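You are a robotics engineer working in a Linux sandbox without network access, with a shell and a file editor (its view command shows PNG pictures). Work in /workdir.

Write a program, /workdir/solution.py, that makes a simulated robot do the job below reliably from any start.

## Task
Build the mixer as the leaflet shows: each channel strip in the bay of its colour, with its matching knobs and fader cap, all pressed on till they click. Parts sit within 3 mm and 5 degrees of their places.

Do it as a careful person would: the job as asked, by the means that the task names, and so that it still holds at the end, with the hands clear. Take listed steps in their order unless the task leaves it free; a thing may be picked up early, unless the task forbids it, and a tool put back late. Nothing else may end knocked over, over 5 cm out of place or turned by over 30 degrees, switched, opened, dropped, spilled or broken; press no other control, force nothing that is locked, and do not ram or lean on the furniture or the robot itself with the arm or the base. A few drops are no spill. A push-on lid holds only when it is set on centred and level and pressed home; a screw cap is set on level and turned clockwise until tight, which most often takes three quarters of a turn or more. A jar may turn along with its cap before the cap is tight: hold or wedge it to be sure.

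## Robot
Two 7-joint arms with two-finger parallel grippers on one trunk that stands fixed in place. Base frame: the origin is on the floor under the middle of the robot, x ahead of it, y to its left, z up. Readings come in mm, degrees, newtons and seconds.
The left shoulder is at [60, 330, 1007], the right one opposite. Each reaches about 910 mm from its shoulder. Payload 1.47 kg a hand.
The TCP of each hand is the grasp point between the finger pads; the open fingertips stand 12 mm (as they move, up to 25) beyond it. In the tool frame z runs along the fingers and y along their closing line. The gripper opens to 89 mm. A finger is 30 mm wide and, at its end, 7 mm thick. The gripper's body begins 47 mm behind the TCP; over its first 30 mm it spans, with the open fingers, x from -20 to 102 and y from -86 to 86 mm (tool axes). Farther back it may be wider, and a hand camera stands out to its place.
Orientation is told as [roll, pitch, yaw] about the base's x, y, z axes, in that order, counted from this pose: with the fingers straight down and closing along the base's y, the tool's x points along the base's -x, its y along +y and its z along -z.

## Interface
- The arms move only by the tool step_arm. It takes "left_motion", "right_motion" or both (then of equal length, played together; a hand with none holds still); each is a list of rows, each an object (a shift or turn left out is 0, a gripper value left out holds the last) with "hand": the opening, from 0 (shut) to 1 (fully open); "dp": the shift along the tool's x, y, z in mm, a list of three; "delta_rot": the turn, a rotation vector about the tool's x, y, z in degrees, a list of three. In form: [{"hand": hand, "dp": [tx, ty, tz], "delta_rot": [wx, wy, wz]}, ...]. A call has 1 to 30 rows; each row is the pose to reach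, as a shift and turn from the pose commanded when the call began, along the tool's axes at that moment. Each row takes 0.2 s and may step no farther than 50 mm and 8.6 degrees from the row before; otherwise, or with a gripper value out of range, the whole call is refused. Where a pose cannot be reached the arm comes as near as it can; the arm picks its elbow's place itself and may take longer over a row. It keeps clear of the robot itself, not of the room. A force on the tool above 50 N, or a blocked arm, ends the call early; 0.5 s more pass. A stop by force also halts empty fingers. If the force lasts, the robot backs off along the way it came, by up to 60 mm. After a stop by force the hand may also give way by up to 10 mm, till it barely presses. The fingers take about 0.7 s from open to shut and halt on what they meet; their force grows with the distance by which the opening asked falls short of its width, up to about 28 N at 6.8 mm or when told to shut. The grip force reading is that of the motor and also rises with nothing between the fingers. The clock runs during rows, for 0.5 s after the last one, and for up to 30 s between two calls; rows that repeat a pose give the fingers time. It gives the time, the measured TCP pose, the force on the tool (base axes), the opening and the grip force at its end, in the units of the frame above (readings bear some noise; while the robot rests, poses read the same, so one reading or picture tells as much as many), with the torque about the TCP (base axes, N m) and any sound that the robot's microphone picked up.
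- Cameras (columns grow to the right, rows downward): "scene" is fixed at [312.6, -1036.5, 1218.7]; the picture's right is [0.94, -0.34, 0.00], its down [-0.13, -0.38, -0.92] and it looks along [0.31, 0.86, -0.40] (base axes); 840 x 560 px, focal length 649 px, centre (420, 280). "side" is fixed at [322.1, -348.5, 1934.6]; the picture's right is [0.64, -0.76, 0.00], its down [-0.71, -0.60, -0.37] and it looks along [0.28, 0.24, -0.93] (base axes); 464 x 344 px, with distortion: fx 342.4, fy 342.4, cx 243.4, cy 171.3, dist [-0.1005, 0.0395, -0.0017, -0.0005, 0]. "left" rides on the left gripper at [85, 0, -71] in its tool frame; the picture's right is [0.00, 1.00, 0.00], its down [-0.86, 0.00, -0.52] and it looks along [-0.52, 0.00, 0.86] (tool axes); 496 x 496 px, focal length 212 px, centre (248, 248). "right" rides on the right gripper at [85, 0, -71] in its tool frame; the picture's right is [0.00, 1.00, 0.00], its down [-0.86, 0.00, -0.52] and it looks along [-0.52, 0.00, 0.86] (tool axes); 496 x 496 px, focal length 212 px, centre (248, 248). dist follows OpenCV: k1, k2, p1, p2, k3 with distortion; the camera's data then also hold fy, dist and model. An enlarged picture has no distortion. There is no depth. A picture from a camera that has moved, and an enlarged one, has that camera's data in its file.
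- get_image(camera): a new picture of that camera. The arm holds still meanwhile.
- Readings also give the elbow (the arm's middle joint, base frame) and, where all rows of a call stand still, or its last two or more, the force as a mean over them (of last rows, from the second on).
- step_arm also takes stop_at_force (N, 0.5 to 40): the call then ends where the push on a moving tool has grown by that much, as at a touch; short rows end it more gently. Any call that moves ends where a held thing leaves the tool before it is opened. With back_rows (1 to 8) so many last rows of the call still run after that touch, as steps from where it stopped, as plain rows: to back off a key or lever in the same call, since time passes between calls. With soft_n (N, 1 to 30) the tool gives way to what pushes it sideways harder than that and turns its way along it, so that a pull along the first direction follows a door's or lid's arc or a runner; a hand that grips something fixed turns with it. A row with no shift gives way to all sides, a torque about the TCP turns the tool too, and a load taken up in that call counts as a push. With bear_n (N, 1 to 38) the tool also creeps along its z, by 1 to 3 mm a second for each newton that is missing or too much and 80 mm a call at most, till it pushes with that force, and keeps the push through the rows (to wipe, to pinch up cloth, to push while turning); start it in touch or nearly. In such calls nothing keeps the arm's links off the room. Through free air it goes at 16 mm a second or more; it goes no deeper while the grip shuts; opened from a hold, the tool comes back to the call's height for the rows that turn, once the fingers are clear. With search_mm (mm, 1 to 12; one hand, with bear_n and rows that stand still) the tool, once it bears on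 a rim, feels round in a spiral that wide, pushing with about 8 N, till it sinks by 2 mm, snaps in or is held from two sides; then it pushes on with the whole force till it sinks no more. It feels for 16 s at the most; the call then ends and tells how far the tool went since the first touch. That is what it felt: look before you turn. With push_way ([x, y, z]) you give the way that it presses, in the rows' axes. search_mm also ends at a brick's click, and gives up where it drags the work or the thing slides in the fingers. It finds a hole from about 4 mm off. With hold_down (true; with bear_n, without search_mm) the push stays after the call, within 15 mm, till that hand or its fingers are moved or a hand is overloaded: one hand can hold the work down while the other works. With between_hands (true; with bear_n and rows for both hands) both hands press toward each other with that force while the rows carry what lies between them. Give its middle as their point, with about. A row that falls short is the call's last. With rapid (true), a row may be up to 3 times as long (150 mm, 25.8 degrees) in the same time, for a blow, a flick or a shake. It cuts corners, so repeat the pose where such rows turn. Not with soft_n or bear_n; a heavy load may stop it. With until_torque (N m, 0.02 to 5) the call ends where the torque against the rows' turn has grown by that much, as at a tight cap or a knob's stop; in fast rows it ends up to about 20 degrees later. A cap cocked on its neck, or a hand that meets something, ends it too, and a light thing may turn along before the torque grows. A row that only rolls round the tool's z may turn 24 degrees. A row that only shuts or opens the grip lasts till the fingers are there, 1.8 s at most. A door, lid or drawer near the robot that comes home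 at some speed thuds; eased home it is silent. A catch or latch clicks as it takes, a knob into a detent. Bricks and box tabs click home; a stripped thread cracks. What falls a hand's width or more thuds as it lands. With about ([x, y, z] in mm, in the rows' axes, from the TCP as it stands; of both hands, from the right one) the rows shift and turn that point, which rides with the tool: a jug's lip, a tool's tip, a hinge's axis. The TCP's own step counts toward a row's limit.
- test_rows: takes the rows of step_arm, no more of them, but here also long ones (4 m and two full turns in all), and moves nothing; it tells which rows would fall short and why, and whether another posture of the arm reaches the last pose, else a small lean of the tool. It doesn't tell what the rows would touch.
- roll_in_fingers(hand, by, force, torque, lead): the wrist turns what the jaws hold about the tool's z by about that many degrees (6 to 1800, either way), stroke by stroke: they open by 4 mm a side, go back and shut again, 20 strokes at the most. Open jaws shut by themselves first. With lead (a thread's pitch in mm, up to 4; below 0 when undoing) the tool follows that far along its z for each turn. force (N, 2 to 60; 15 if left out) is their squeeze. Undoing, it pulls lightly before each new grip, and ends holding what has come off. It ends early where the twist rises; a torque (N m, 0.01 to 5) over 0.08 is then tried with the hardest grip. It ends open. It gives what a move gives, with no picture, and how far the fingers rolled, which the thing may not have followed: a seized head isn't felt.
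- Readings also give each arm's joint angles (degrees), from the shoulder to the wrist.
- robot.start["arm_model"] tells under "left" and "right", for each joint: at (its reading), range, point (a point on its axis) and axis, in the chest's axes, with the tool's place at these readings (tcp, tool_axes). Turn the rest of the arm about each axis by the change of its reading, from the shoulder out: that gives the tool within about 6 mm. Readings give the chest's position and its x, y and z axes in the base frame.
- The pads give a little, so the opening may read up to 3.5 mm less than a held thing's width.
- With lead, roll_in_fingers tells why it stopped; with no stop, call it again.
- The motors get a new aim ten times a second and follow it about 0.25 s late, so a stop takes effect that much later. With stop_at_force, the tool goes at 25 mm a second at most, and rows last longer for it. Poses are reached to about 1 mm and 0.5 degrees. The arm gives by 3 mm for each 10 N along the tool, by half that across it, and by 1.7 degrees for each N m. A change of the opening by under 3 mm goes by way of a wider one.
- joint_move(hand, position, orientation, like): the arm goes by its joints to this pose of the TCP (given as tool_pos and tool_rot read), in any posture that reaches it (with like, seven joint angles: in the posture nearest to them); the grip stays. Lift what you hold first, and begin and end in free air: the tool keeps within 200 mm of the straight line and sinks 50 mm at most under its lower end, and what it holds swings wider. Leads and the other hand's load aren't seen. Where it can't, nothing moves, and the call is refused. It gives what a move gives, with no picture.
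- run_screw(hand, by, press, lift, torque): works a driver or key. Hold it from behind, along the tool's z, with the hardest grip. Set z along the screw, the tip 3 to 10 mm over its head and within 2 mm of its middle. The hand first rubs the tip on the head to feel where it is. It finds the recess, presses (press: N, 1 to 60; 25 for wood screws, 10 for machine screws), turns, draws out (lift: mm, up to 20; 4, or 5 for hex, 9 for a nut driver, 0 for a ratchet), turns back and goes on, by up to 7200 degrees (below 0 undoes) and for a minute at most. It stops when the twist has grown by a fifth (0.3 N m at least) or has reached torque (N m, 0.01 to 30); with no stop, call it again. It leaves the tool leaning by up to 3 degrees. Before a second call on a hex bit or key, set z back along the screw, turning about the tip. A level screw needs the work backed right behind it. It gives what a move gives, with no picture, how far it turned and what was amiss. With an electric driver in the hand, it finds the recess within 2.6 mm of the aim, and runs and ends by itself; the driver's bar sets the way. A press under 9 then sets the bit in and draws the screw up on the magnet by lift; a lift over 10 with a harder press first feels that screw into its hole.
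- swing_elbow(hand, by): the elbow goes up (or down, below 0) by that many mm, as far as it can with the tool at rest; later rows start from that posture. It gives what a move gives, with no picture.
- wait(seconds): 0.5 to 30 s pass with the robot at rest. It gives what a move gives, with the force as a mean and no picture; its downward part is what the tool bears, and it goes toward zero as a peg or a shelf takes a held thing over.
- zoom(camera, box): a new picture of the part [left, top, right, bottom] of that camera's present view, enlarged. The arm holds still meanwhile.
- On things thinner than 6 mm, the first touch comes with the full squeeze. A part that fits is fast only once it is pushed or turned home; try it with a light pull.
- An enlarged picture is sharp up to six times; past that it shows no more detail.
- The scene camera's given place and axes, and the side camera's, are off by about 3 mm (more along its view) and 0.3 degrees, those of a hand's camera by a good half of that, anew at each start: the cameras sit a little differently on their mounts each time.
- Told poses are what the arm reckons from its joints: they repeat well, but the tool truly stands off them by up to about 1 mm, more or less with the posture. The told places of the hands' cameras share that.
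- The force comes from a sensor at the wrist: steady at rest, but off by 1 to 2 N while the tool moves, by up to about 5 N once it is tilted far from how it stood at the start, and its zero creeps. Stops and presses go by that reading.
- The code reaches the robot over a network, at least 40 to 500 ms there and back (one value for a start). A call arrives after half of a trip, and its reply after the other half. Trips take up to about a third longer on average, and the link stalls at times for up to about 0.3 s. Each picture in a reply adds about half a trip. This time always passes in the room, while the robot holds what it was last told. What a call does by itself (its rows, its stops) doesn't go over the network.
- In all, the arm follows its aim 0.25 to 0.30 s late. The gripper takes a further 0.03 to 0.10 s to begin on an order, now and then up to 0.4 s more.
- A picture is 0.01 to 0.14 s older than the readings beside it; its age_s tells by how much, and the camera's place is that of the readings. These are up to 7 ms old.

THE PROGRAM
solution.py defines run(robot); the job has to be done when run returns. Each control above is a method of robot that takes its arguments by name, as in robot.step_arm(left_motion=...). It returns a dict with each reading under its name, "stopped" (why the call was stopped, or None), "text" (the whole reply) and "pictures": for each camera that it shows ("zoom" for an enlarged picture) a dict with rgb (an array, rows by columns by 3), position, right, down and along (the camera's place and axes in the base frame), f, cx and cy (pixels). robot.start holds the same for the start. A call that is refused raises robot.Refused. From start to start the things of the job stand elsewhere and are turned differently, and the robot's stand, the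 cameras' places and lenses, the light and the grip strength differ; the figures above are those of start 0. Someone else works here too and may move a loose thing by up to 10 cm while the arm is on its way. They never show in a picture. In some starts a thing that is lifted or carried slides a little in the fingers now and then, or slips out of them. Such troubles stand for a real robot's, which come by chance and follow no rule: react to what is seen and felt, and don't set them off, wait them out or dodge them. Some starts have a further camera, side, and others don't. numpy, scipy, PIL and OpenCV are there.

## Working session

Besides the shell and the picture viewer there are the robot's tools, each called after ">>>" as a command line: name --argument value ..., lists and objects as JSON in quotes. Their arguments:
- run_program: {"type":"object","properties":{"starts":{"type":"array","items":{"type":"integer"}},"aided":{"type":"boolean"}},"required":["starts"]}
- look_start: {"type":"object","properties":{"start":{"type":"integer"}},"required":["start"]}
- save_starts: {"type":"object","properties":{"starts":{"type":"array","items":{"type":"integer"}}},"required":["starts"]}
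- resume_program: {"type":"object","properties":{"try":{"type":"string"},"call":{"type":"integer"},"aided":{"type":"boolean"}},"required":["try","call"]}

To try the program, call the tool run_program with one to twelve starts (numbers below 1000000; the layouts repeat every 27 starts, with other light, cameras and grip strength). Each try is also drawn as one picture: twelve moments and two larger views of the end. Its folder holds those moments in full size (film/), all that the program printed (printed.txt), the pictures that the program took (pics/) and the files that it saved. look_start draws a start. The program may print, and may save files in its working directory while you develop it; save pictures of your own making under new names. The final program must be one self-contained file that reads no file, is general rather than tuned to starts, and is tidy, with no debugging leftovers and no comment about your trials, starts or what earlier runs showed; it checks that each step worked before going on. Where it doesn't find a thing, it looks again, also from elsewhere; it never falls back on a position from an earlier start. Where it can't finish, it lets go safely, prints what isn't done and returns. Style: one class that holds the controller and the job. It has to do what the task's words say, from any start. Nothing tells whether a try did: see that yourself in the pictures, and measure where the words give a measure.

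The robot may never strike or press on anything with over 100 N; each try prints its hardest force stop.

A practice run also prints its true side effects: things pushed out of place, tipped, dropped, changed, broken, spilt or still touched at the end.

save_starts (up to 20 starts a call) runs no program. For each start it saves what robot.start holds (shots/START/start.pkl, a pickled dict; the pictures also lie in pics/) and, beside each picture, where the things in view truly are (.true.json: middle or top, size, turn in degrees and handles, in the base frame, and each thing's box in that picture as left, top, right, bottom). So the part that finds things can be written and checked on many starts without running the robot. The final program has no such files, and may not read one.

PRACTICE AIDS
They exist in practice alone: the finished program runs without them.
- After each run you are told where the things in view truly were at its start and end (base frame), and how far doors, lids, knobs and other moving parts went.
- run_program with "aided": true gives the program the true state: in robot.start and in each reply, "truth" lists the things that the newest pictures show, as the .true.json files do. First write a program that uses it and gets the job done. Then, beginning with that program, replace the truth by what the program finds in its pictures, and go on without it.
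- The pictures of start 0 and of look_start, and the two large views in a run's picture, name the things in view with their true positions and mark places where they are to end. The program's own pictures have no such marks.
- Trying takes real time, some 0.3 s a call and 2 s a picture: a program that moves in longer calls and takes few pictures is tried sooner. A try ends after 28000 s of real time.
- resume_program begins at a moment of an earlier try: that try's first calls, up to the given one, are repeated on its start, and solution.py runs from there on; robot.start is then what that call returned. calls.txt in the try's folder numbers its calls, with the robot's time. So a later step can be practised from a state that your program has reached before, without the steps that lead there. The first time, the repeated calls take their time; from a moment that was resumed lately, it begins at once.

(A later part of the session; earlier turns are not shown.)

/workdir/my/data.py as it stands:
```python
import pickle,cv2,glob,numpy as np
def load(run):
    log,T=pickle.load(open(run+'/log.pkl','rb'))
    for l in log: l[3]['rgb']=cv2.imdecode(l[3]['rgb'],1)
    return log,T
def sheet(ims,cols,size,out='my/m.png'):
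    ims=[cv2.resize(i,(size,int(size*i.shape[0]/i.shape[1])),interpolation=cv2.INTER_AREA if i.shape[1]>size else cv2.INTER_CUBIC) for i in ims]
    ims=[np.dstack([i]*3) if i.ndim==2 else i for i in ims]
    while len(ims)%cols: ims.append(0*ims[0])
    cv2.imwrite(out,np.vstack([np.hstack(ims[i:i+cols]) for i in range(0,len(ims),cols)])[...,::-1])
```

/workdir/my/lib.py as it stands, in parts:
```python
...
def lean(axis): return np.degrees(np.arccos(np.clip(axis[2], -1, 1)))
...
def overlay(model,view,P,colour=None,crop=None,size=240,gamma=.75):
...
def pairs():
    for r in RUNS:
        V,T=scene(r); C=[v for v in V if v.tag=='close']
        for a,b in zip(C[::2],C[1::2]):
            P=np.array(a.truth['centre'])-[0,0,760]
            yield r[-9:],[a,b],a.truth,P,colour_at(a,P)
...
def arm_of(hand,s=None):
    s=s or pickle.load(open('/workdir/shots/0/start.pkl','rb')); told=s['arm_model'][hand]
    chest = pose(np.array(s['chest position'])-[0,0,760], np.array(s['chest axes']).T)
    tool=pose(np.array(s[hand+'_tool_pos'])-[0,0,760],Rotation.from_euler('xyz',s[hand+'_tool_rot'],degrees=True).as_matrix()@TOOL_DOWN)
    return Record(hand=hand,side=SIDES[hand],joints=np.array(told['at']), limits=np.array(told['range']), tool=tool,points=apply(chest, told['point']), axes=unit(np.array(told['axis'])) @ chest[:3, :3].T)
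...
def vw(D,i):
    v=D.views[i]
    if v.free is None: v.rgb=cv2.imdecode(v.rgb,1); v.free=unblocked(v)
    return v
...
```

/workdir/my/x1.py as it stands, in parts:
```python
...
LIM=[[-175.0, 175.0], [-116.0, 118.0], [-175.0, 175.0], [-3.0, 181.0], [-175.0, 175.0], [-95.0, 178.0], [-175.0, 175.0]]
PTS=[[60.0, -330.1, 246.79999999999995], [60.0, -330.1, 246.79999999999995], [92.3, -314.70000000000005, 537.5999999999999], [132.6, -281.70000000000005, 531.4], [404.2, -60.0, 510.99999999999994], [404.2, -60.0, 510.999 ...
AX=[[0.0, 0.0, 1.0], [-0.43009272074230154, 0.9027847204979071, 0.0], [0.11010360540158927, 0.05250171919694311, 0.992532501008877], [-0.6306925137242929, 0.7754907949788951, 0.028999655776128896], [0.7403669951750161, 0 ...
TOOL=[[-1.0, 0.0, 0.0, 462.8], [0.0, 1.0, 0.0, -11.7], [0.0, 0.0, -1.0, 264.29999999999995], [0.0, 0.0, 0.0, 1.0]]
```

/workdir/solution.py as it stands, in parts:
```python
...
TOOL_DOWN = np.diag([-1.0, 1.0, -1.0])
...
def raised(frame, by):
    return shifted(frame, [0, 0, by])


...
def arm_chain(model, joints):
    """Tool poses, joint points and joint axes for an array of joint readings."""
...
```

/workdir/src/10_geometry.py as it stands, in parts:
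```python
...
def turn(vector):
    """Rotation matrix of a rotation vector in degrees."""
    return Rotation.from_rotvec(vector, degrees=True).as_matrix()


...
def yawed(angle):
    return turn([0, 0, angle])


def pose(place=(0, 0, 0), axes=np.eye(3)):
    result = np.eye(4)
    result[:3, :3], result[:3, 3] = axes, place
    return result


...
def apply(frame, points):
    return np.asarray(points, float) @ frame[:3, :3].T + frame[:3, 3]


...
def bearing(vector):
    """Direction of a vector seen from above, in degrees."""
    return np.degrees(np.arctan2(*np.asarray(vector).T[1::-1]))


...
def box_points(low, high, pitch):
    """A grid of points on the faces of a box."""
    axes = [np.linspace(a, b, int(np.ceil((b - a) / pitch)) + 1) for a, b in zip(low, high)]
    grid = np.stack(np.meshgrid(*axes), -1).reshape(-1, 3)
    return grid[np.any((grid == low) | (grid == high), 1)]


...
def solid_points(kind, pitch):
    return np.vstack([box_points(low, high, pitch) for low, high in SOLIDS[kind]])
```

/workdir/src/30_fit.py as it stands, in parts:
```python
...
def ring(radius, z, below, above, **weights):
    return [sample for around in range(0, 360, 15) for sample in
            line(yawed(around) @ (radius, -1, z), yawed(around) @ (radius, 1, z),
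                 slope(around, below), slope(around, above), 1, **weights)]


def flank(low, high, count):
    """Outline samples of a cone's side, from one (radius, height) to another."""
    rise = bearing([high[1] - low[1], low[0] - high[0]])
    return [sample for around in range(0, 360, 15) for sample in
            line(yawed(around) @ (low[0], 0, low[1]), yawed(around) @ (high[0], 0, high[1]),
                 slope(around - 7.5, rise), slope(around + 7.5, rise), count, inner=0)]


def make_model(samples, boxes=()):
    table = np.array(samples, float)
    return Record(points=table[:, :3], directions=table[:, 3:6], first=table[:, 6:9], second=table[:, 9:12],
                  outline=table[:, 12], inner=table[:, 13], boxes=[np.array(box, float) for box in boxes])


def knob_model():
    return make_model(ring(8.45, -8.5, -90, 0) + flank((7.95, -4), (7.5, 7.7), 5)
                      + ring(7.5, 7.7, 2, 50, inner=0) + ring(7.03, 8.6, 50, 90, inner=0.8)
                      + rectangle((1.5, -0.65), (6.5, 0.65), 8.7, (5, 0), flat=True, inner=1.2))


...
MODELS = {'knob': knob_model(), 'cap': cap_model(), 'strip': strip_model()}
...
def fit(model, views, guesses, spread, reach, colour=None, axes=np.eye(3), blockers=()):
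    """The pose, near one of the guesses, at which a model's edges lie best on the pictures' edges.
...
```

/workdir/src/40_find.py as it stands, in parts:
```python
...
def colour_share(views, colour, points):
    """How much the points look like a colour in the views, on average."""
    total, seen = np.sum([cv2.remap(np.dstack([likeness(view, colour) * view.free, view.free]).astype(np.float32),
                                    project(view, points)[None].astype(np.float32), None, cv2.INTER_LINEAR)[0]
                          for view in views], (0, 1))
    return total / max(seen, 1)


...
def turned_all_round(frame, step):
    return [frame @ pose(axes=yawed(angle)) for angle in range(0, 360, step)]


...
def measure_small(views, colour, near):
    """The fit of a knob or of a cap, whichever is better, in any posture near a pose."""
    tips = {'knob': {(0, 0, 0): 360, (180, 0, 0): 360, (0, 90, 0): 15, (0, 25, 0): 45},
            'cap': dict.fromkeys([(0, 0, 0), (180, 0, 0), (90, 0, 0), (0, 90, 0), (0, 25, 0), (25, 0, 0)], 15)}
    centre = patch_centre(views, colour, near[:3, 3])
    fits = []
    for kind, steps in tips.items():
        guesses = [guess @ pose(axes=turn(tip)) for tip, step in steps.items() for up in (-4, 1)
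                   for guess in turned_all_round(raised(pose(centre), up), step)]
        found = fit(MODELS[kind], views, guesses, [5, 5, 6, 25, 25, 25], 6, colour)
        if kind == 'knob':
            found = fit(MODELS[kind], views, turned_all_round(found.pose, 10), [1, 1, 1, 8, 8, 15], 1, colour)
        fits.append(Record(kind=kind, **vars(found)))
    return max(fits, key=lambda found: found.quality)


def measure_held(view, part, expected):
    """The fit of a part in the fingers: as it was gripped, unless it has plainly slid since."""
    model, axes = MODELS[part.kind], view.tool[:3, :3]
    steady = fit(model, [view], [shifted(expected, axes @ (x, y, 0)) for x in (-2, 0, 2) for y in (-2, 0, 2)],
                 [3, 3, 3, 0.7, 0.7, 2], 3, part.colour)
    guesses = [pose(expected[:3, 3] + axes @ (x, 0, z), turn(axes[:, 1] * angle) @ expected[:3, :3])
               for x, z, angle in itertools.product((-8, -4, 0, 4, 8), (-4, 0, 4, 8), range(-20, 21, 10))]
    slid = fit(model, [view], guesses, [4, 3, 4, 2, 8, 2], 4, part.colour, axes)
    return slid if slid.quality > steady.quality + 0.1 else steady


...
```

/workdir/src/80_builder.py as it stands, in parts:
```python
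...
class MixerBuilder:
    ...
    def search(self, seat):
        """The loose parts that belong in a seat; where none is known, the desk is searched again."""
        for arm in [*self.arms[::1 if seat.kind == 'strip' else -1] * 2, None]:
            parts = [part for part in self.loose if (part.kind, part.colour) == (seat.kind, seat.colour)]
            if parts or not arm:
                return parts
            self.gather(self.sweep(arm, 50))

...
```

```bash
cd /workdir && for r in 014 015 016; do echo == $r; cat runs/${r}_start0/printed.txt | cut -c1-200 | head -50; done; sed -n 420,445p runs/013_start0/calls.txt | cut -c1-260
```

```text
== 014
ok  [ 503. -511.  112.] -91 [ -2.  10.  -3. 129. -59.  55. 127.] [-3.  0.  3. -0. -0.  1.  0.] 15.1 [1. 0.]
ok  [ 535. -449.  114.] -70 [  1.  31.  12. 111. 112. -57. -49.] [-1.  0.  2.  0. -1. -1.  1.] 20.4 [0. 0.]
ok  [ 567. -387.  116.] -50 [ 10.  26.   9. 118. 104. -47. -52.] [-1.  0.  1. -0.  0. -1. -0.] 21.7 [0. 0.]
ok  [ 599. -325.  117.] -29 [ 18.  22.   5. 123.  92. -35. -53.] [ 0.  0. -0.  0. -0. -0.  0.] 22.9 [1. 0.]
ok  [ 632. -264.  119.] -8 [ 36.  20. -16. 131.  58. -19. -31.] [ 1.  0. -1.  0. -1. -0.  2.] 24.6 [0. 0.]
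ok  [ 664. -202.  121.] 13 [ 10.  21.   1. 130.  -3. -16.   1.] [ 0.  0. -0.  0.  2.  0. -2.] 26.9 [0. 0.]
ok  [ 696. -140.  122.] 34 [-22.  34.  37. 117. -17.  -6. -13.] [ 0. -0. -1. -0. -4.  0.  4.] 28.6 [0. 0.]
ok  [728. -78. 124.] 54 [  4.  36.  16.  95.  53.  22. -85.] [-1.  0.  1.  0. -1. -0.  0.] 31.0 [1. 0.]
ok  [760. -16. 126.] 75 [  8.  53.  13.  66.  41.  46. -86.] [-2.  0.  3.  0. -3. -1.  1.] 32.6 [0. 0.]
ok  [ 503. -511.  112.] -91 [ -2.  10.  -3. 129. -59.  55. 127.] [ 2. -0. -2.  0. -0. -0.  0.] 37.8 [0. 0.]
ok  [ 632. -264.  119.] -8 [ 36.  20. -16. 131.  58. -19. -31.] [ 1.  0. -1.  0. -0.  0.  1.] 41.9 [1. 0.]
ok  [760. -16. 126.] 75 [  8.  53.  13.  66.  41.  46. -86.] [ 0.  0. -0. -0. -0.  0.  0.] 44.2 [1. 0.]
ok  [ 567. -387.  116.] -50 [ 10.  26.   9. 118. 104. -47. -52.] [ 0. -0. -0.  0. -0.  0. -0.] 47.1 [0. 0.]
ok  [ 664. -202.  121.] 13 [ 10.  21.   1. 130.  -3. -16.   1.] [-2.  0.  3. -0.  5.  0. -6.] 50.2 [1. 0.]
ok  [ 503. -511.  112.] -91 [ -2.  10.  -3. 129. -59.  55. 127.] [ 2.  0. -2.  0.  0. -0. -0.] 53.7 [0. 0.]
ok  [760. -16. 126.] 75 [  8.  53.  13.  66.  41.  46. -86.] [-1.  0.  2.  0. -1. -0.  0.] 58.9 [1. 0.]
ok  [669. -21. 146.] 13 [ 33.  28.  -6. 101. -13.  23.  26.] [-0.  0.  0. -0.  0.  0. -1.] 62.1 [1. 0.]
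ok  [511. -73. 152.] -44 [ 48.  13.  -4. 116. -45.  58. 114.] [ 1. -0. -1.  0.  0. -0. -0.] 64.8 [0. 0.]
ok  [ 621. -283.  135.] -25 [ 27.  26.   0. 125.  77. -42. -36.] [ 1. -0. -1.  0.  0.  0. -0.] 68.9 [0. 0.]
ok  [ 581. -416.  160.] -57 [  1.   4.  -2. 128. -55.  38.  98.] [ 5. -0. -5.  0.  0. -0.  0.] 72.5 [0. 0.]
ok  [ 611. -488.  169.] 4 [-20.   8.   3. 125.  28.  22. -45.] [ 1. -0. -0. -0. -0.  0.  0.] 76.3 [1. 0.]
ok  [ 516. -230.  148.] -114 [ 31.  25.  -7.  96. -22.  89. 144.] [ 2.  0. -2. -0.  1. -0. -1.] 81.0 [0. 0.]
ok  [773. -49. 138.] 79 [  3.  55.  14.  62.  52.  54. -99.] [-1.  1.  2. -0. -2. -0.  1.] 86.8 [1. 0.]
ok  [ 689. -408.  130.] 38 [-21.  49. -12.  87. -92. -60.  53.] [-1. -0.  2.  0. -1.  1. -0.] 91.5 [0. 0.]
ok  [868. -21. 165.] 42 [ 12.  64.  15.  50.  31.  19. -54.] [ 0. -0. -0.  0.  0. -0. -0.] 95.0 [0. 0.]
ok  [598. -62. 138.] 86 [ 12.  22.   8. 105.  35.  46. -91.] [-1. -0.  1.  0. -1. -1.  1.] 97.2 [0. 0.]
ok  [ 668. -526.  155.] -31 [-12.  20.  -5. 112. -16.  20.  28.] [ 0. -0. -0. -0.  0.  0. -0.] 100.5 [1. 0.]
ok  [ 668. -135.  148.] 22 [ 11.  19.   8. 120.  10.   3. -15.] [ 1. -0. -1.  0. -0. -0.  0.] 102.5 [1. 0.]
ok  [ 791. -344.  148.] -34 [  9.  59.  15.  61.  92. -50. -76.] [-1. -0.  1.  1. -1. -0.  1.] 105.2 [1. 0.]
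ok  [ 544. -458.  141.] -48 [ 11.  19.   1. 136.  80. -47. -31.] [-0. -0.  0.  0. -0. -0.  0.] 107.8 [1. 0.]
ok  [ 804. -182.  167.] 49 [ -1.  43.  11.  74.  30.  39. -64.] [ 1. -0. -2.  0.  1.  0. -1.] 110.5 [0. 0.]
ok  [ 531. -258.  139.] -95 [ 32.  23.  -7. 105. -35.  81. 135.] [ 2.  0. -2. -0.  1. -0. -1.] 115.4 [1. 0.]
ok  [702. -50. 142.] 70 [   6.   35.   11.   94.   71.   40. -110.] [-3.  0.  3.  0. -1. -1. -0.] 121.2 [0. 0.]
ok  [560.  75. 146.] -53 [ 60.  49. -10.  64. -36.  83. 114.] [-0.  0.  0. -0. -0.  0. -0.] 126.6 [0. 0.]
ok  [593. -11. 146.] 123 [  12.   41.   10.   75.   31.   77. -114.] [-1. -0.  2.  0. -1. -0.  0.] 132.0 [0. 0.]
ok  [ 644. -151.  145.] -31 [ 30.  45.  14.  87. 100. -60. -59.] [ 1. -0. -1. -0.  1.  0. -0.] 135.7 [0. 0.]
ok  [ 507. -254.  169.] -56 [ 27.  -2.   1. 134. -56.  58. 119.] [ 0. -0. -0.  0.  0. -0. -0.] 140.2 [0. 0.]
ok  [742. -36. 155.] -36 [ 44.  50. -13.  70. -60.  56. 107.] [ 1.  0. -1. -0.  1. -0.  0.] 142.5 [1. 0.]
ok  [ 511. -287.  145.] -6 [ 22.   2.  -0. 164.  33. -43. -10.] [ 5. -0. -5.  0. -1. -0.  0.] 145.8 [1. 0.]
ok  [ 551. -444.  152.] -29 [  7.   9.  -2. 150.  47. -39. -18.] [-0.  0.  0.  0. -0. -0.  0.] 147.9 [0. 0.]
ok  [742.   3. 159.] 26 [ 25.  39.   1.  99.  -1. -13.   0.] [-0. -0.  2.  0.  6. -0. -6.] 150.7 [1. 0.]
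ok  [716. -58. 151.] 29 [ 13.  36.   5. 112. -19. -27.   8.] [ 0. -0. -0.  0.  0. -0. -0.] 152.2 [1. 0.]
ok  [ 514. -469.  157.] 18 [ -39.   12.   -5.  130. -105.  -41.   57.] [ 2.  0. -2.  0.  1. -0. -1.] 155.8 [1. 0.]
ok  [ 577. -224.  148.] 119 [  -5.   25.    7.   96.   24.   76. -127.] [-2. -0.  2.  1. -1. -1.  1.] 161.2 [1. 0.]
ok  [ 509. -517.  144.] -106 [  6.  21.  -6. 115. -56.  78. 136.] [ 3.  0. -3.  0.  1. -1. -0.] 167.3 [0. 0.]
ok  [ 740. -418.  141.] -55 [ 10.  33. -12.  95. -54.  38.  96.] [-1.  0.  1. -0. -0.  1.  0.] 169.2 [0. 0.]
== 015
left [483.3, 449.4, 1025.8] [-0.2, 31.1, 179.7] [-13.6, -27.3, -4.8, 144.7, 13.0, 33.5, -27.6] [-26.1, 313.9, 1291.0]
right [595.9, -334.5, 866.7] [0.8, 45.2, 148.5] [3.6, 9.7, -0.6, 131.9, -92.0, 24.3, 118.2] [160.9, -324.0, 1287.2]
[0, 0, 10] ok [3.5, 8.3, -0.5, 132.2, -89.5, 24.3, 115.5]
[0, 0, 10] ok [3.5, 8.4, -0.5, 132.1, -89.5, 24.3, 115.6]
[10, 0, 0] ok [3.6, 11.2, -0.6, 129.9, -91.0, 24.3, 117.2]
[10, 0, 0] ok [3.5, 11.2, -0.6, 130.0, -91.0, 24.3, 117.2]
[0, 30, 0] ok [6.1, 10.2, 1.5, 131.3, -88.3, 27.6, 118.0]
[0, 30, 0] ok [6.1, 10.2, 1.5, 131.3, -88.3, 27.5, 118.0]
[0, 0, 60] ok [3.2, 1.7, 0.1, 133.1, -77.1, 25.3, 102.0]
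[0, 0, 60] ok [3.3, 1.7, 0.1, 133.0, -77.1, 25.3, 102.1]
== 016
REF -29 (array([ 19.,  24.,   4., 124.,  89., -34., -49.]), 154, -11)
ok  -29 (array([  4.,  10.,  -1., 131., -95.,  22., 118.]), 0, 0) [  3.  10.  -1. 131. -96.  21. 119.]
REF -29 (array([ 76.,  35., -62., 138.,  46.,  -7.,   9.]), 114, -91)
ok  -29  [  3.  10.  -1. 131. -95.  22. 119.]
REF -8 (array([ 33.,  21., -14., 132.,  51., -21., -25.]), 100, -23)
ok  -8 (array([  -2.,   16.,    6.,  123., -111.,   10.,  118.]), 6, 0) [  -3.   16.    7.  123. -111.   10.  118.]
REF -8 (array([ 67.,  34., -51., 119., 119.,  -0., -82.]), 59, -36)
ok  -8  [ -12.   16.   16.  123. -110.   12.  116.]
REF 13 (array([ 10.,  23.,   1., 130.,  -2., -18.,   1.]), 64, -29)
REF 13 (array([  40.,   26.,  -22.,  112.,  118.,    2., -106.]), 47, -8)
ok  13 (array([ -19.,   27.,   25.,  112., -118.,    2.,  104.]), 14, -7) [ -21.   27.   27.  112. -118.    3.  103.]
ok  13  [ -22.   28.   29.  112. -115.    3.  100.]
REF 34 (array([-20.,  36.,  34., 116., -21.,  -8.,  -9.]), 58, -42)
REF 34 (array([-19.,  35.,  37., 117.,  -1.,  -8., -28.]), 64, -38)
REF 34 (array([ 10.,  29.,  11., 107.,  83.,   6., -97.]), 39, -6)
ok  34  [  -0.   39.    6.   90. -120.  -21.   98.]
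REF 54 (array([  3.,  38.,  18.,  95.,  54.,  20., -87.]), 14, -14)
REF 54 (array([-12.,  43.,  36.,  97.,  29.,  13., -72.]), 38, -29)
REF 54 (array([  16.,   67.,  -27.,   42., -109.,  -56.,  103.]), 120, 0)
REF 54 
REF 75 (array([  8.,  54.,  14.,  66.,  41.,  44., -87.]), 58, -27)
REF 75 
420 717.0 s step_arm
421 718.4 s step_arm
422 721.6 s joint_move
423 724.5 s step_arm
424 724.9 s zoom
425 726.5 s step_arm
426 728.7 s step_arm
427 730.3 s step_arm
428 732.3 s step_arm
429 734.1 s step_arm
430 735.6 s joint_move
431 737.1 s joint_move
432 739.3 s step_arm
433 741.7 s step_arm
434 743.8 s step_arm
435 745.9 s step_arm
436 747.0 s step_arm
437 749.0 s step_arm
438 750.9 s step_arm
439 753.2 s step_arm
440 755.1 s step_arm
441 756.2 s step_arm
442 757.7 s step_arm
443 759.0 s step_arm
444 760.6 s step_arm
445 762.0 s step_arm
```

```bash
cd /workdir && cat > my/x2.py <<'EOF'

def run(robot):
    np.set_printoptions(suppress=True, precision=0, linewidth=170)
    arm=Record(joints=np.array(J),limits=np.array(LIM),points=np.array(PTS),axes=np.array(AX),tool=np.array(TOOL))
    def go(q):
        T=arm_chain(arm,np.array([q],float))[0][0]
        ang=Rotation.from_matrix(T[:3,:3]@TOOL_DOWN).as_euler('xyz',degrees=True)
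        return robot.joint_move(hand='right',position=raised(T,760)[:3,3].tolist(),orientation=ang.tolist(),like=list(map(float,q)))
    def trial(q0,d):
        q=q0+d
        tools=arm_chain(arm,np.linspace(q0,q,30))[0]; st=np.linspace(tools[0,:3,3],tools[-1,:3,3],30)
        up=tools[:,2,:3]; tilt0=np.degrees(np.arccos(np.clip(up@up[0],-1,1)))
        info=f"{np.array(d)} dev {np.linalg.norm(tools[:,:3,3]-st,axis=1).max():.0f} zmin {tools[:,2,3].min():.0f} tiltmax {tilt0.max():.0f} end {tilt0[-1]:.0f}"
        if tools[:,2,3].min()<120: print('skip',info); return
        try:
            r=go(q); print('ok ',info,np.array(r['right_joint angles'])-q0)
        except robot.Refused as e: print('REF',info,str(e)[:60]); return
        try: go(q0)
        except robot.Refused as e: print('back refused'); raise
    q0=np.array(robot.start['right_joint angles']); print(q0)
    q0=q0+[0,-25,0,0,0,0,0]
    r=go(q0); print(r['right_tool_pos'],r['right_joint angles'])
    for a in (-30,-60,-90,-120,-150,-200): trial(q0,[0,0,0,0,0,0,a])
    for a in (-30,-60): trial(q0,[a,0,0,0,0,0,0])
    for a in (30,60,90,120,150,200): trial(q0,[0,0,0,0,a,0,-a])
    q0=q0+[0,0,0,0,0,-22,0]
    r=go(q0); print(r['right_tool_pos'],r['right_joint angles'])
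    for a in (60,90,120,150,200): trial(q0,[0,0,0,0,a,0,-a])
    for a in (30,60): trial(q0,[0,0,0,0,0,a,0])
EOF
sed -n '/^J=/,$p' my/x1.py >> my/x2.py; cat src/*.py my/x2.py > solution.py
```

```text
(no output)
```

>>> resume_program --try "013_start0" --call 431

```text
start 0: the program ran to its end; ended at 858 s after 42 calls; force stops 0; side effects: knob red is still touched; picture: runs/017_start0/film.png
truly, at the start (base frame, mm): channel strip middle [629.0, 207.0, 793.0], turned -91.0 degrees; mixer knob middle [503.0, -516.0, 768.0], turned 104.0 degrees; mixer knob middle [606.0, -62.0, 768.0], turned -47.0 degrees; fader cap middle [662.0, -409.0, 774.0], turned 37.0 degrees; channel strip middle [652.0, 479.0, 789.0], turned 47.0 degrees; mixer knob middle [684.0, -323.0, 776.0], turned -26.0 degrees; mixer knob middle [759.0, -465.0, 768.0], turned 16.0 degrees; fader cap middle [665.0, -629.0, 766.0], turned -114.0 degrees; channel strip middle [628.0, 144.0, 793.0], turned -91.0 degrees; mixer knob middle [586.0, -449.0, 776.0], turned -137.0 degrees; mixer knob middle [529.0, -95.0, 768.0], turned -107.0 degrees; fader cap middle [611.0, -399.0, 774.0], turned 25.0 degrees; channel strip middle [632.0, 333.0, 793.0], turned -91.0 degrees; mixer knob middle [535.0, -445.0, 768.0], turned -86.0 degrees; mixer knob middle [580.0, -219.0, 768.0], turned 140.0 degrees; fader cap middle [658.0, -257.0, 774.0], turned -122.0 degrees
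truly, at the end (base frame, mm): channel strip middle [740.0, 34.0, 793.0], turned -90.0 degrees; mixer knob middle [604.0, -230.0, 1086.0], turned 179.0 degrees; mixer knob middle [798.0, 34.0, 815.0], turned -88.0 degrees; fader cap middle [662.0, -409.0, 774.0], turned 37.0 degrees; channel strip middle [740.0, -8.0, 793.0], turned -90.0 degrees; mixer knob middle [686.0, -374.0, 776.0], turned -32.0 degrees; mixer knob middle [798.0, -8.0, 815.0], turned -92.0 degrees; fader cap middle [665.0, -629.0, 766.0], turned -114.0 degrees; channel strip middle [740.0, -50.0, 793.0], turned -90.0 degrees; mixer knob middle [798.0, -50.0, 815.0], turned -92.0 degrees; mixer knob middle [529.0, -95.0, 768.0], turned -107.0 degrees; fader cap middle [611.0, -399.0, 774.0], turned 25.0 degrees; channel strip middle [740.0, -92.0, 793.0], turned -90.0 degrees; mixer knob middle [535.0, -445.0, 768.0], turned -86.0 degrees; mixer knob middle [798.0, -92.0, 815.0], turned -88.0 degrees; fader cap middle [658.0, -257.0, 774.0], turned -122.0 degrees
[  4.  10.  -1. 132. -92.  24. 118.]
[604.9, -333.0, 1104.6] [3.5, -15.2, -0.4, 131.9, -92.4, 24.3, 118.7]
ok  [  0   0   0   0   0   0 -30] dev 0 zmin 345 tiltmax 27 end 27 [ -0.   0.   0.  -0.   1.  -0. -30.]
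ok  [  0   0   0   0   0   0 -60] dev 0 zmin 345 tiltmax 55 end 55 [  0.  -0.   0.   0.  -1.   0. -59.]
ok  [  0   0   0   0   0   0 -90] dev 0 zmin 345 tiltmax 81 end 81 [  2.  -0.  -2.   0.   0.   1. -90.]
ok  [   0    0    0    0    0    0 -120] dev 0 zmin 345 tiltmax 105 end 105 [  -2.   -0.    2.    0.   -0.   -1. -120.]
ok  [   0    0    0    0    0    0 -150] dev 0 zmin 345 tiltmax 125 end 125 [  -2.   -0.    1.    0.    0.   -0. -150.]
REF [   0    0    0    0    0    0 -200] dev 0 zmin 345 tiltmax 133 end 129 it found no way there; nothing moved
ok  [-30   0   0   0   0   0   0] dev 19 zmin 345 tiltmax 0 end 0 [-28.   0.  -1.  -0.  -0.   0.  -0.]
ok  [-60   0   0   0   0   0   0] dev 73 zmin 345 tiltmax 0 end 0 [-58.   0.  -2.   0.  -1.   1.   0.]
ok  [  0   0   0   0  30   0 -30] dev 1 zmin 331 tiltmax 12 end 12 [ -0.  -0.   0.   0.  30.   0. -30.]
ok  [  0   0   0   0  60   0 -60] dev 4 zmin 320 tiltmax 23 end 23 [  1.   0.  -1.  -0.  59.   0. -59.]
ok  [  0   0   0   0  90   0 -90] dev 9 zmin 316 tiltmax 29 end 29 [ -1.  -0.   1.   0.  90.  -0. -90.]
ok  [   0    0    0    0  120    0 -120] dev 16 zmin 316 tiltmax 30 end 29 [   1.    0.   -1.    0.  120.   -0. -120.]
ok  [   0    0    0    0  150    0 -150] dev 24 zmin 316 tiltmax 30 end 26 [   1.    0.   -1.    0.  150.   -0. -150.]
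REF [   0    0    0    0  200    0 -200] dev 38 zmin 316 tiltmax 30 end 20 it found no way there; nothing moved
[591.9, -236.0, 1105.4] [6.0, -15.4, -2.7, 132.1, -91.4, 2.8, 117.6]
ok  [  0   0   0   0  60   0 -60] dev 9 zmin 346 tiltmax 2 end 2 [ -0.   0.   0.   0.  60.  -0. -60.]
ok  [  0   0   0   0  90   0 -90] dev 19 zmin 346 tiltmax 3 end 3 [ -1.   0.   1.   0.  89.   0. -89.]
ok  [   0    0    0    0  120    0 -120] dev 33 zmin 346 tiltmax 3 end 3 [   1.    0.   -1.    0.  119.   -0. -119.]
ok  [   0    0    0    0  150    0 -150] dev 49 zmin 346 tiltmax 3 end 2 [   1.   -0.   -1.    0.  148.   -0. -148.]
ok  [   0    0    0    0  200    0 -200] dev 77 zmin 329 tiltmax 3 end 2 [  -3.   -0.    2.    0.  200.    1. -200.]
ok  [ 0  0  0  0  0 30  0] dev 9 zmin 343 tiltmax 13 end 13 [-1.  0.  1.  0.  0. 29. -0.]
ok  [ 0  0  0  0  0 60  0] dev 35 zmin 343 tiltmax 26 end 26 [-1.  0.  1.  0.  0. 60.  0.]
```

```bash
cd /workdir && cat > my/t6.py <<'EOF'
from lib import *
import re
arm=arm_of('right')
from scipy.spatial.transform import Slerp
def meas(q0,q):
    tools=arm_chain(arm,np.linspace(q0,q,41))[0]; R=Rotation.from_matrix(tools[:,:3,:3]); S=Slerp([0,1],R[[0,-1]])(np.linspace(0,1,41))
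    dev=np.degrees((R*S.inv()).magnitude())
    up=tools[:,2,:3]; upS=S.as_matrix()[:,2,:]
    a=lambda u,v: np.degrees(np.arccos(np.clip(np.sum(u*v,-1),-1,1)))
    t0=a(up,up[0]); t1=a(up,up[-1])
    zz=a(tools[:,:3,2],S.as_matrix()[:,:,2])
    total=np.degrees((R[1:]*R[:-1].inv()).magnitude()).sum(); direct=np.degrees((R[0]*R[-1].inv()).magnitude())
    return 'slerpdev %3.0f updev %3.0f zdev %3.0f tilt0max %3.0f end %3.0f minboth %3.0f total %3.0f direct %3.0f'%(dev.max(),a(up,upS).max(),zz.max(),t0.max(),t0[-1],np.minimum(t0,t1).max(),total,direct)
q0=np.array([3.6, 9.7, -0.6, 131.9, -92.0, 24.3, 118.2])
for l in open('/workdir/runs/016_start0/printed.txt'):
    m=re.search(r'array\(\[(.*?)\]\)',l)
    if m: q=np.array(eval(m.group(1))); print(l[:7],meas(q0,q),(q-q0).round())
q0=q0+[0,-25,0,0,0,0,0]
for r,d in (('ok',[0,0,0,0,0,0,-150]),('REF',[0,0,0,0,0,0,-200]),('ok',[0,0,0,0,150,0,-150]),('REF',[0,0,0,0,200,0,-200])): print(r,meas(q0,q0+d))
q0=q0+[0,0,0,0,0,-22,0]
print('ok',meas(q0,q0+[0,0,0,0,200,0,-200]))
EOF
cd my && python t6.py
```

```text
REF -29 slerpdev  30 updev  23 zdev  30 tilt0max  24 end   1 minboth  23 total  75 direct   4 [  15.   14.    5.   -8.  181.  -58. -167.]
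ok  -29 slerpdev   0 updev   0 zdev   0 tilt0max   0 end   0 minboth   0 total   4 direct   4 [ 0.  0. -0. -1. -3. -2. -0.]
REF -29 slerpdev  22 updev  22 zdev  22 tilt0max  22 end   1 minboth  22 total  45 direct   3 [  72.   25.  -61.    6.  138.  -31. -109.]
REF -8  slerpdev  22 updev  20 zdev  22 tilt0max  19 end   1 minboth  19 total  57 direct  24 [  29.   11.  -13.    0.  143.  -45. -143.]
ok  -8  slerpdev   0 updev   0 zdev   0 tilt0max   1 end   0 minboth   0 total  24 direct  24 [ -6.   6.   7.  -9. -19. -14.  -0.]
REF -8  slerpdev  24 updev  23 zdev  24 tilt0max  23 end   0 minboth  23 total  60 direct  25 [  63.   24.  -50.  -13.  211.  -24. -200.]
REF 13  slerpdev  16 updev  15 zdev  16 tilt0max  16 end   1 minboth  15 total  58 direct  44 [   6.   13.    2.   -2.   90.  -42. -117.]
REF 13  slerpdev  21 updev  21 zdev  21 tilt0max  21 end   1 minboth  21 total  68 direct  45 [  36.   16.  -21.  -20.  210.  -22. -224.]
ok  13  slerpdev   2 updev   2 zdev   1 tilt0max   2 end   1 minboth   2 total  44 direct  44 [-23.  17.  26. -20. -26. -22. -14.]
REF 34  slerpdev  17 updev  16 zdev  16 tilt0max  16 end   1 minboth  16 total  75 direct  65 [ -24.   26.   35.  -16.   71.  -32. -127.]
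REF 34  slerpdev  18 updev  17 zdev  18 tilt0max  17 end   1 minboth  17 total  77 direct  66 [ -23.   25.   38.  -15.   91.  -32. -146.]
REF 34  slerpdev  20 updev  20 zdev  20 tilt0max  20 end   0 minboth  20 total  81 direct  66 [   6.   19.   12.  -25.  175.  -18. -215.]
REF 54  slerpdev  23 updev  23 zdev  23 tilt0max  24 end   1 minboth  23 total 102 direct  86 [  -1.   28.   19.  -37.  146.   -4. -205.]
REF 54  slerpdev  22 updev  22 zdev  21 tilt0max  22 end   0 minboth  22 total  99 direct  86 [ -16.   33.   37.  -35.  121.  -11. -190.]
REF 54  slerpdev  13 updev  11 zdev   7 tilt0max  11 end   0 minboth  11 total  90 direct  87 [ 12.  57. -26. -90. -17. -80. -15.]
REF 75  slerpdev  32 updev  31 zdev  32 tilt0max  31 end   0 minboth  31 total 128 direct 107 [   4.   44.   15.  -66.  133.   20. -205.]
ok slerpdev   0 updev   0 zdev   0 tilt0max 125 end 125 minboth  68 total 150 direct 150
REF slerpdev 180 updev 133 zdev   0 tilt0max 133 end 129 minboth  89 total 200 direct 160
ok slerpdev  18 updev  17 zdev  18 tilt0max  30 end  26 minboth  21 total  63 direct  47
REF slerpdev  29 updev  28 zdev  29 tilt0max  30 end  20 minboth  30 total  84 direct  48
ok slerpdev   3 updev   3 zdev   3 tilt0max   3 end   2 minboth   3 total   8 direct   5
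```

```bash
cd /workdir; grep inspect runs/013_start0/printed.txt | cut -c1-170; cat > my/t7.py <<'EOF'
from lib import *
D=dev('013')
for n,who,ids,col,P,q,g,kind,bl in D.fits:
    if who=='measure_small' and q>0.5:
        V=[vw(D,i) for i in ids]
        r=fit(MODELS[kind],V,[P],[1,1,1,8,8,15],1,col)
        inner=apply(P,box_points((-3,-3,-3),(3,3,3),3))
        print(n,col,kind,P[:3,3].round(),'q%.2f s%.1f'%(r.quality,r.score),'col %.2f'%colour_share(V,col,inner),'low %.1f'%apply(P,solid_points(kind,5))[:,2].min())
EOF
cd my; python t7.py | awk '!s[$1 $3]++'
```

```text
[46] inspect red [630.4 206.8  24. ] q [0.74] strip [630.5 205.8  24.5] [ 0.1 -0.  -1.5]
[52] inspect yellow [653.4 472.8  24. ] q [0.8] strip [652.5 477.1  20.5] [  3.6   3.4 136.8]
[58] inspect green [627.9 140.7  24. ] q [0.71] strip [628.7 142.7  24.4] [-0.1  0.1 -1.4]
[64] inspect blue [634.8 332.6  24. ] q [0.72] strip [633.4 332.3  24.3] [ 0.1  0.  -1.5]
[70] inspect white [631.6 267.9  24. ] q [0.66] strip [631.8 269.2  24.6] [ 0.1  0.  -1.5]
[78] inspect red [ 662.7 -410.9   14. ] q [0.48, 0.84] cap [ 662.2 -410.7   14.7] [ -0.1   0.  -52.9]
[84] inspect red [ 507.6 -515.6   14. ] q [0.89, 0.46] knob [ 503.4 -517.6    8.5] [   0.    -0.1 -165.8]
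[90] inspect red [606.7 -63.   14. ] q [0.92, 0.44] knob [606.5 -63.8   8.2] [ 0.   0.  42.7]
[96] inspect yellow [ 666.  -625.8   14. ] q [0.52, 0.84] cap [ 665.7 -630.2    7.1] [ -0.8   0.1 -24.1]
[102] inspect yellow [ 758.5 -464.3   14. ] q [0.91, 0.43] knob [ 759.7 -466.2    8. ] [ -0.1  -0.  106.7]
[108] inspect yellow [ 685.1 -325.7   14. ] q [0.88, 0.47] knob [ 684.4 -324.5   16.4] [ 0.1 -0.1 63.2]
[114] inspect green [ 611.3 -401.3   14. ] q [0.5, 0.85] cap [ 611.3 -400.6   14.8] [  0.8  -0.2 114.8]
[120] inspect green [ 585.8 -453.5   14. ] q [0.9, 0.45] knob [ 586.4 -450.4   16.5] [  0.1  -0.3 -46.6]
[126] inspect green [531.4 -97.   14. ] q [0.93, 0.44] knob [529.7 -97.3   8.3] [ -0.1   0.  -16.6]
[132] inspect blue [ 537.1 -444.9   14. ] q [0.6, 0.39] knob [ 536.4 -446.6    7.6] [ 80.5 -17.7 101.9]
[138] inspect blue [ 582.1 -221.4   14. ] q [0.9, 0.43] knob [ 580.5 -221.1    8.4] [  -0.1    0.  -129.6]
[144] inspect blue [ 658.7 -260.3   14. ] q [0.42, 0.79] cap [ 658.  -259.1   15.1] [  3.8  -0.1 147.2]
[150] inspect white [ 682.9 -581.6   14. ] q [0.76, 0.39] knob [ 683.2 -585.5    8.7] [-0.8  0.5 62. ]
[156] inspect white [ 510.3 -275.5   14. ] q [0.77, 0.38] knob [ 509.7 -274.3    8.5] [  0.3   0.5 -58. ]
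[162] inspect white [ 547.3 -561.    14. ] q [0.44, 0.65] cap [ 546.1 -562.8    7.1] [ -0.   -0.2 -61.2]
[315] inspect yellow [ 684.4 -324.5   16.4] q [0.1, 0.74] cap [ 717.9 -325.8   32.5] [175.3  65.3  -5.5]
[337] inspect yellow [ 685.2 -461.7   16.5] q [0.95, 0.46] knob [ 686.3 -463.5   16.5] [-0.1  0.1 47.8]
[460] inspect red [ 503.9 -518.1    8.5] q [0.11, 0.16] None
78 red cap [ 662. -411.   15.] q0.84 s24.5 col 0.86 low 8.1
84 red knob [ 503. -518.    8.] q0.89 s31.8 col 0.96 low -0.0
90 red knob [606. -64.   8.] q0.92 s33.9 col 0.98 low -0.3
96 yellow knob [ 663. -630.    7.] q0.52 s6.7 col 0.98 low -2.6
96 yellow cap [ 666. -630.    7.] q0.83 s23.7 col 0.92 low 0.4
102 yellow knob [ 760. -466.    8.] q0.92 s33.4 col 1.00 low -0.5
108 yellow knob [ 684. -325.   16.] q0.88 s31.4 col 0.98 low 7.9
114 green cap [ 611. -401.   15.] q0.85 s24.9 col 0.90 low 8.2
120 green knob [ 586. -450.   17.] q0.90 s32.0 col 0.98 low 8.0
126 green knob [530. -97.   8.] q0.93 s34.4 col 0.98 low -0.2
132 blue knob [ 536. -447.    8.] q0.60 s9.2 col 1.00 low -1.8
138 blue knob [ 581. -221.    8.] q0.90 s32.0 col 0.98 low -0.1
144 blue cap [ 658. -259.   15.] q0.79 s21.5 col 0.82 low 8.1
150 white knob [ 683. -585.    9.] q0.75 s23.0 col 0.57 low 0.1
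156 white knob [ 510. -274.    9.] q0.77 s24.2 col 0.65 low -0.0
162 white cap [ 546. -563.    7.] q0.65 s13.4 col 0.43 low 0.5
315 yellow cap [ 718. -326.   32.] q0.75 s10.2 col 0.01 low 18.6
337 yellow knob [ 686. -464.   16.] q0.94 s35.5 col 0.98 low 7.9
```

```bash
cd /workdir && cat my/data.py | head -30; cat > my/t8.py <<'EOF'
from lib import *
ims=[]
D=dev('013')
for n,who,ids,col,P,q,g,kind,bl in D.fits:
    if n==132 and kind=='knob': last=([vw(D,i) for i in ids],P,col)
L=[last]
for r,V,t,P,col in pairs():
    if 'knob' in t['name']:
        f=measure_small(V,col,pose(P+[2,2,3]))
        if lean(f.pose[:3,2])>10 or f.quality<0.75:
            print(r,col,f.kind,'q%.2f s%.1f'%(f.quality,f.score),'lean %.0f'%lean(f.pose[:3,2]),f.pose[:3,3]-P,t.get('size'),t['yaw'],bearing(f.pose[:3,2]).round()); L.append((V,f.pose,col))
pickle.dump(L,open('lying.pkl','wb'))
for V,P,col in L[:6]:
    for v in V: ims.append(overlay(MODELS['knob'],v,P,col,crop=16,size=240))
rows=[np.hstack(ims[i:i+4]) for i in range(0,len(ims)//4*4,4)]
cv2.imwrite('/workdir/my/o.png',np.vstack(rows)[...,::-1])
EOF
cd my; python t8.py
```

```text
import pickle,cv2,glob,numpy as np
def load(run):
    log,T=pickle.load(open(run+'/log.pkl','rb'))
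    for l in log: l[3]['rgb']=cv2.imdecode(l[3]['rgb'],1)
    return log,T
def sheet(ims,cols,size,out='my/m.png'):
    ims=[cv2.resize(i,(size,int(size*i.shape[0]/i.shape[1])),interpolation=cv2.INTER_AREA if i.shape[1]>size else cv2.INTER_CUBIC) for i in ims]
    ims=[np.dstack([i]*3) if i.ndim==2 else i for i in ims]
    while len(ims)%cols: ims.append(0*ims[0])
    cv2.imwrite(out,np.vstack([np.hstack(ims[i:i+cols]) for i in range(0,len(ims),cols)])[...,::-1])
0_start19 red knob q0.87 s27.1 lean 89 [-0.5   1.12 -0.3 ] [16.0, 16.0, 17.0] 92.0 -180.0
_start113 blue knob q0.76 s20.7 lean 90 [ 1.94 -1.6  -0.29] [16.0, 16.0, 17.0] 83.0 173.0
1_start35 blue knob q0.85 s21.9 lean 90 [ 0.08 -2.01 -0.26] [16.0, 16.0, 17.0] -125.0 146.0
1_start35 red knob q0.86 s21.4 lean 90 [ 0.16 -1.39 -0.18] [16.0, 16.0, 17.0] 108.0 -163.0
1_start50 green knob q0.68 s11.0 lean 90 [-2.12 -2.01 -0.66] [16.0, 16.0, 17.0] -94.0 -4.0
11_start7 yellow knob q0.79 s22.3 lean 90 [-1.88 -0.81 -0.51] [16.0, 16.0, 17.0] -97.0 172.0
1_start80 yellow knob q0.83 s24.6 lean 89 [2.19 0.29 0.07] [16.0, 16.0, 17.0] -79.0 -169.0
1_start80 green knob q0.70 s14.3 lean 89 [ 2.61  1.6  -0.  ] [16.0, 16.0, 17.0] -3.0 87.0
1_start94 blue knob q0.83 s20.6 lean 90 [ 0.17  2.07 -0.41] [16.0, 16.0, 17.0] 175.0 -95.0
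```

View /workdir/my/o.png

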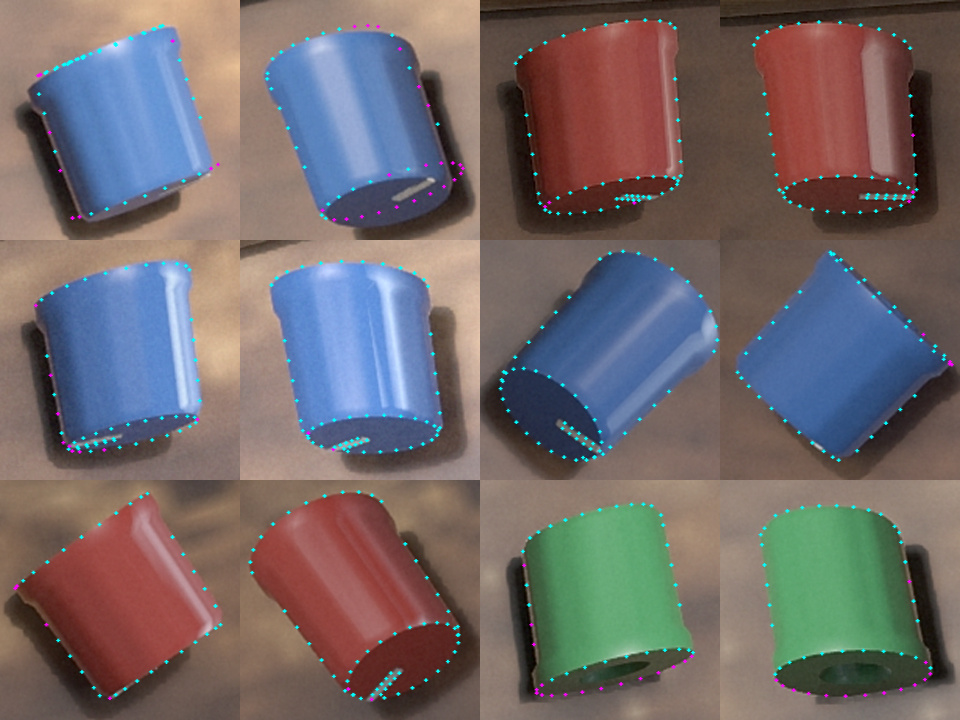

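```bash
cd /workdir && python - <<'EOF'
import re
p='src/30_fit.py'; s=open(p).read()
s=s.replace("""    return make_model(ring(8.45, -8.5, -90, 0) + flank((7.95, -4), (7.5, 7.7), 5)
""","""    return make_model(ring(3.2, -8.5, -90, -90) + ring(8.45, -8.5, -90, 0) + flank((7.95, -4), (7.5, 7.7), 5)
""")
open(p,'w').write(s)
p='src/40_find.py'; s=open(p).read()
old=s[s.index("        found = fit(MODELS[kind], views, guesses, [5, 5, 6, 25, 25, 25], 6, colour)"):s.index("def measure_held")]
new='''        rough = fit(MODELS[kind], views, guesses, [5, 5, 6, 25, 25, 25], 6, colour)
        for flip in (0, 180):
            found = fit(MODELS[kind], views, rough.pose @ pose(axes=turn([flip, 0, 0])), [3, 3, 3, 25, 25, 25], 3, colour)
            if kind == 'knob':
                found = fit(MODELS[kind], views, turned_all_round(found.pose, 10), [1, 1, 1, 8, 8, 15], 1, colour)
            fits.append(Record(kind=kind, **vars(found)))
    return max(fits, key=lambda found: found.quality)


'''
s=s.replace(old,new); open(p,'w').write(s)
EOF
cat > my/t8.py <<'EOF'
from lib import *
L=pickle.load(open('lying.pkl','rb'))
rng=np.random.default_rng(1)
for V,P,col in L:
    out=[]
    for k in range(3):
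        t=time.time(); f=measure_small(V,col,pose(P[:3,3]+rng.normal(0,3,3)+[0,0,5]))
        out.append('%s q%.2f lean %.0f dir %.0f'%(f.kind,f.quality,lean(f.pose[:3,2]),bearing(f.pose[:3,2])))
    print(col,out,round(time.time()-t,1))
EOF
cd my; python t8.py
```

```text
blue ['knob q0.65 lean 89 dir -174', 'knob q0.58 lean 81 dir 10', 'knob q0.58 lean 81 dir 10'] 0.6
red ['knob q0.87 lean 89 dir -180', 'knob q0.87 lean 89 dir -180', 'knob q0.88 lean 89 dir -180'] 0.6
blue ['knob q0.76 lean 90 dir 173', 'knob q0.76 lean 90 dir 173', 'knob q0.76 lean 90 dir 173'] 0.6
blue ['knob q0.84 lean 90 dir 146', 'knob q0.84 lean 90 dir 146', 'knob q0.83 lean 90 dir 146'] 0.6
red ['knob q0.86 lean 90 dir -162', 'knob q0.86 lean 90 dir -163', 'knob q0.86 lean 90 dir -163'] 0.6
green ['knob q0.68 lean 90 dir -4', 'knob q0.68 lean 90 dir -4', 'knob q0.68 lean 90 dir -4'] 0.6
yellow ['knob q0.80 lean 90 dir 172', 'knob q0.80 lean 90 dir 172', 'knob q0.80 lean 90 dir 172'] 0.6
yellow ['knob q0.83 lean 89 dir -169', 'knob q0.83 lean 89 dir -169', 'knob q0.83 lean 89 dir -169'] 0.6
green ['knob q0.68 lean 90 dir 87', 'knob q0.68 lean 90 dir 87', 'knob q0.68 lean 89 dir 87'] 0.6
blue ['knob q0.80 lean 90 dir -94', 'knob q0.80 lean 90 dir -94', 'knob q0.80 lean 90 dir -94'] 0.6
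```

```bash
cd /workdir && cat > my/t9.py <<'EOF'
from lib import *
L=pickle.load(open('lying.pkl','rb'))
V,P,col=L[0]
ims=[]
for yaw in (-174,10):
    G=[pose(P[:3,3],yawed(yaw)@turn([0,90,0])@yawed(a)) for a in range(0,360,10)]
    f=fit(MODELS['knob'],V,G,[2,2,2,8,8,15],2,col); print(f.quality,f.pose[:3,3],lean(f.pose[:3,2]))
    for v in V:
        g=fit(MODELS['knob'],[v],f.pose,[.7,.7,.7,2,2,2],1.5,col); print('  ',g.quality,g.pose[:3,3]-f.pose[:3,3],v.lens[:3,3])
        ims.append(overlay(MODELS['knob'],v,f.pose,col,crop=15,size=300))
cv2.imwrite('/workdir/my/o.png',np.hstack(ims)[...,::-1])
EOF
cd my; python t9.py
```

```text
0.6145628129392741 [ 535.49 -446.66    7.45] 90.3866743361823
   0.679550451310203 [ 0.28 -0.27 -0.03] [ 492.88 -334.1   240.58]
   0.6950449039565761 [-0.3   0.07 -0.13] [ 446.19 -528.91  239.89]
0.5907949529313656 [ 536.   -446.64    7.8 ] 85.78529876129598
   0.7794777402207095 [ 0.04 -0.09  0.05] [ 492.88 -334.1   240.58]
   0.4429277725158962 [-0.16  0.09 -0.02] [ 446.19 -528.91  239.89]
```

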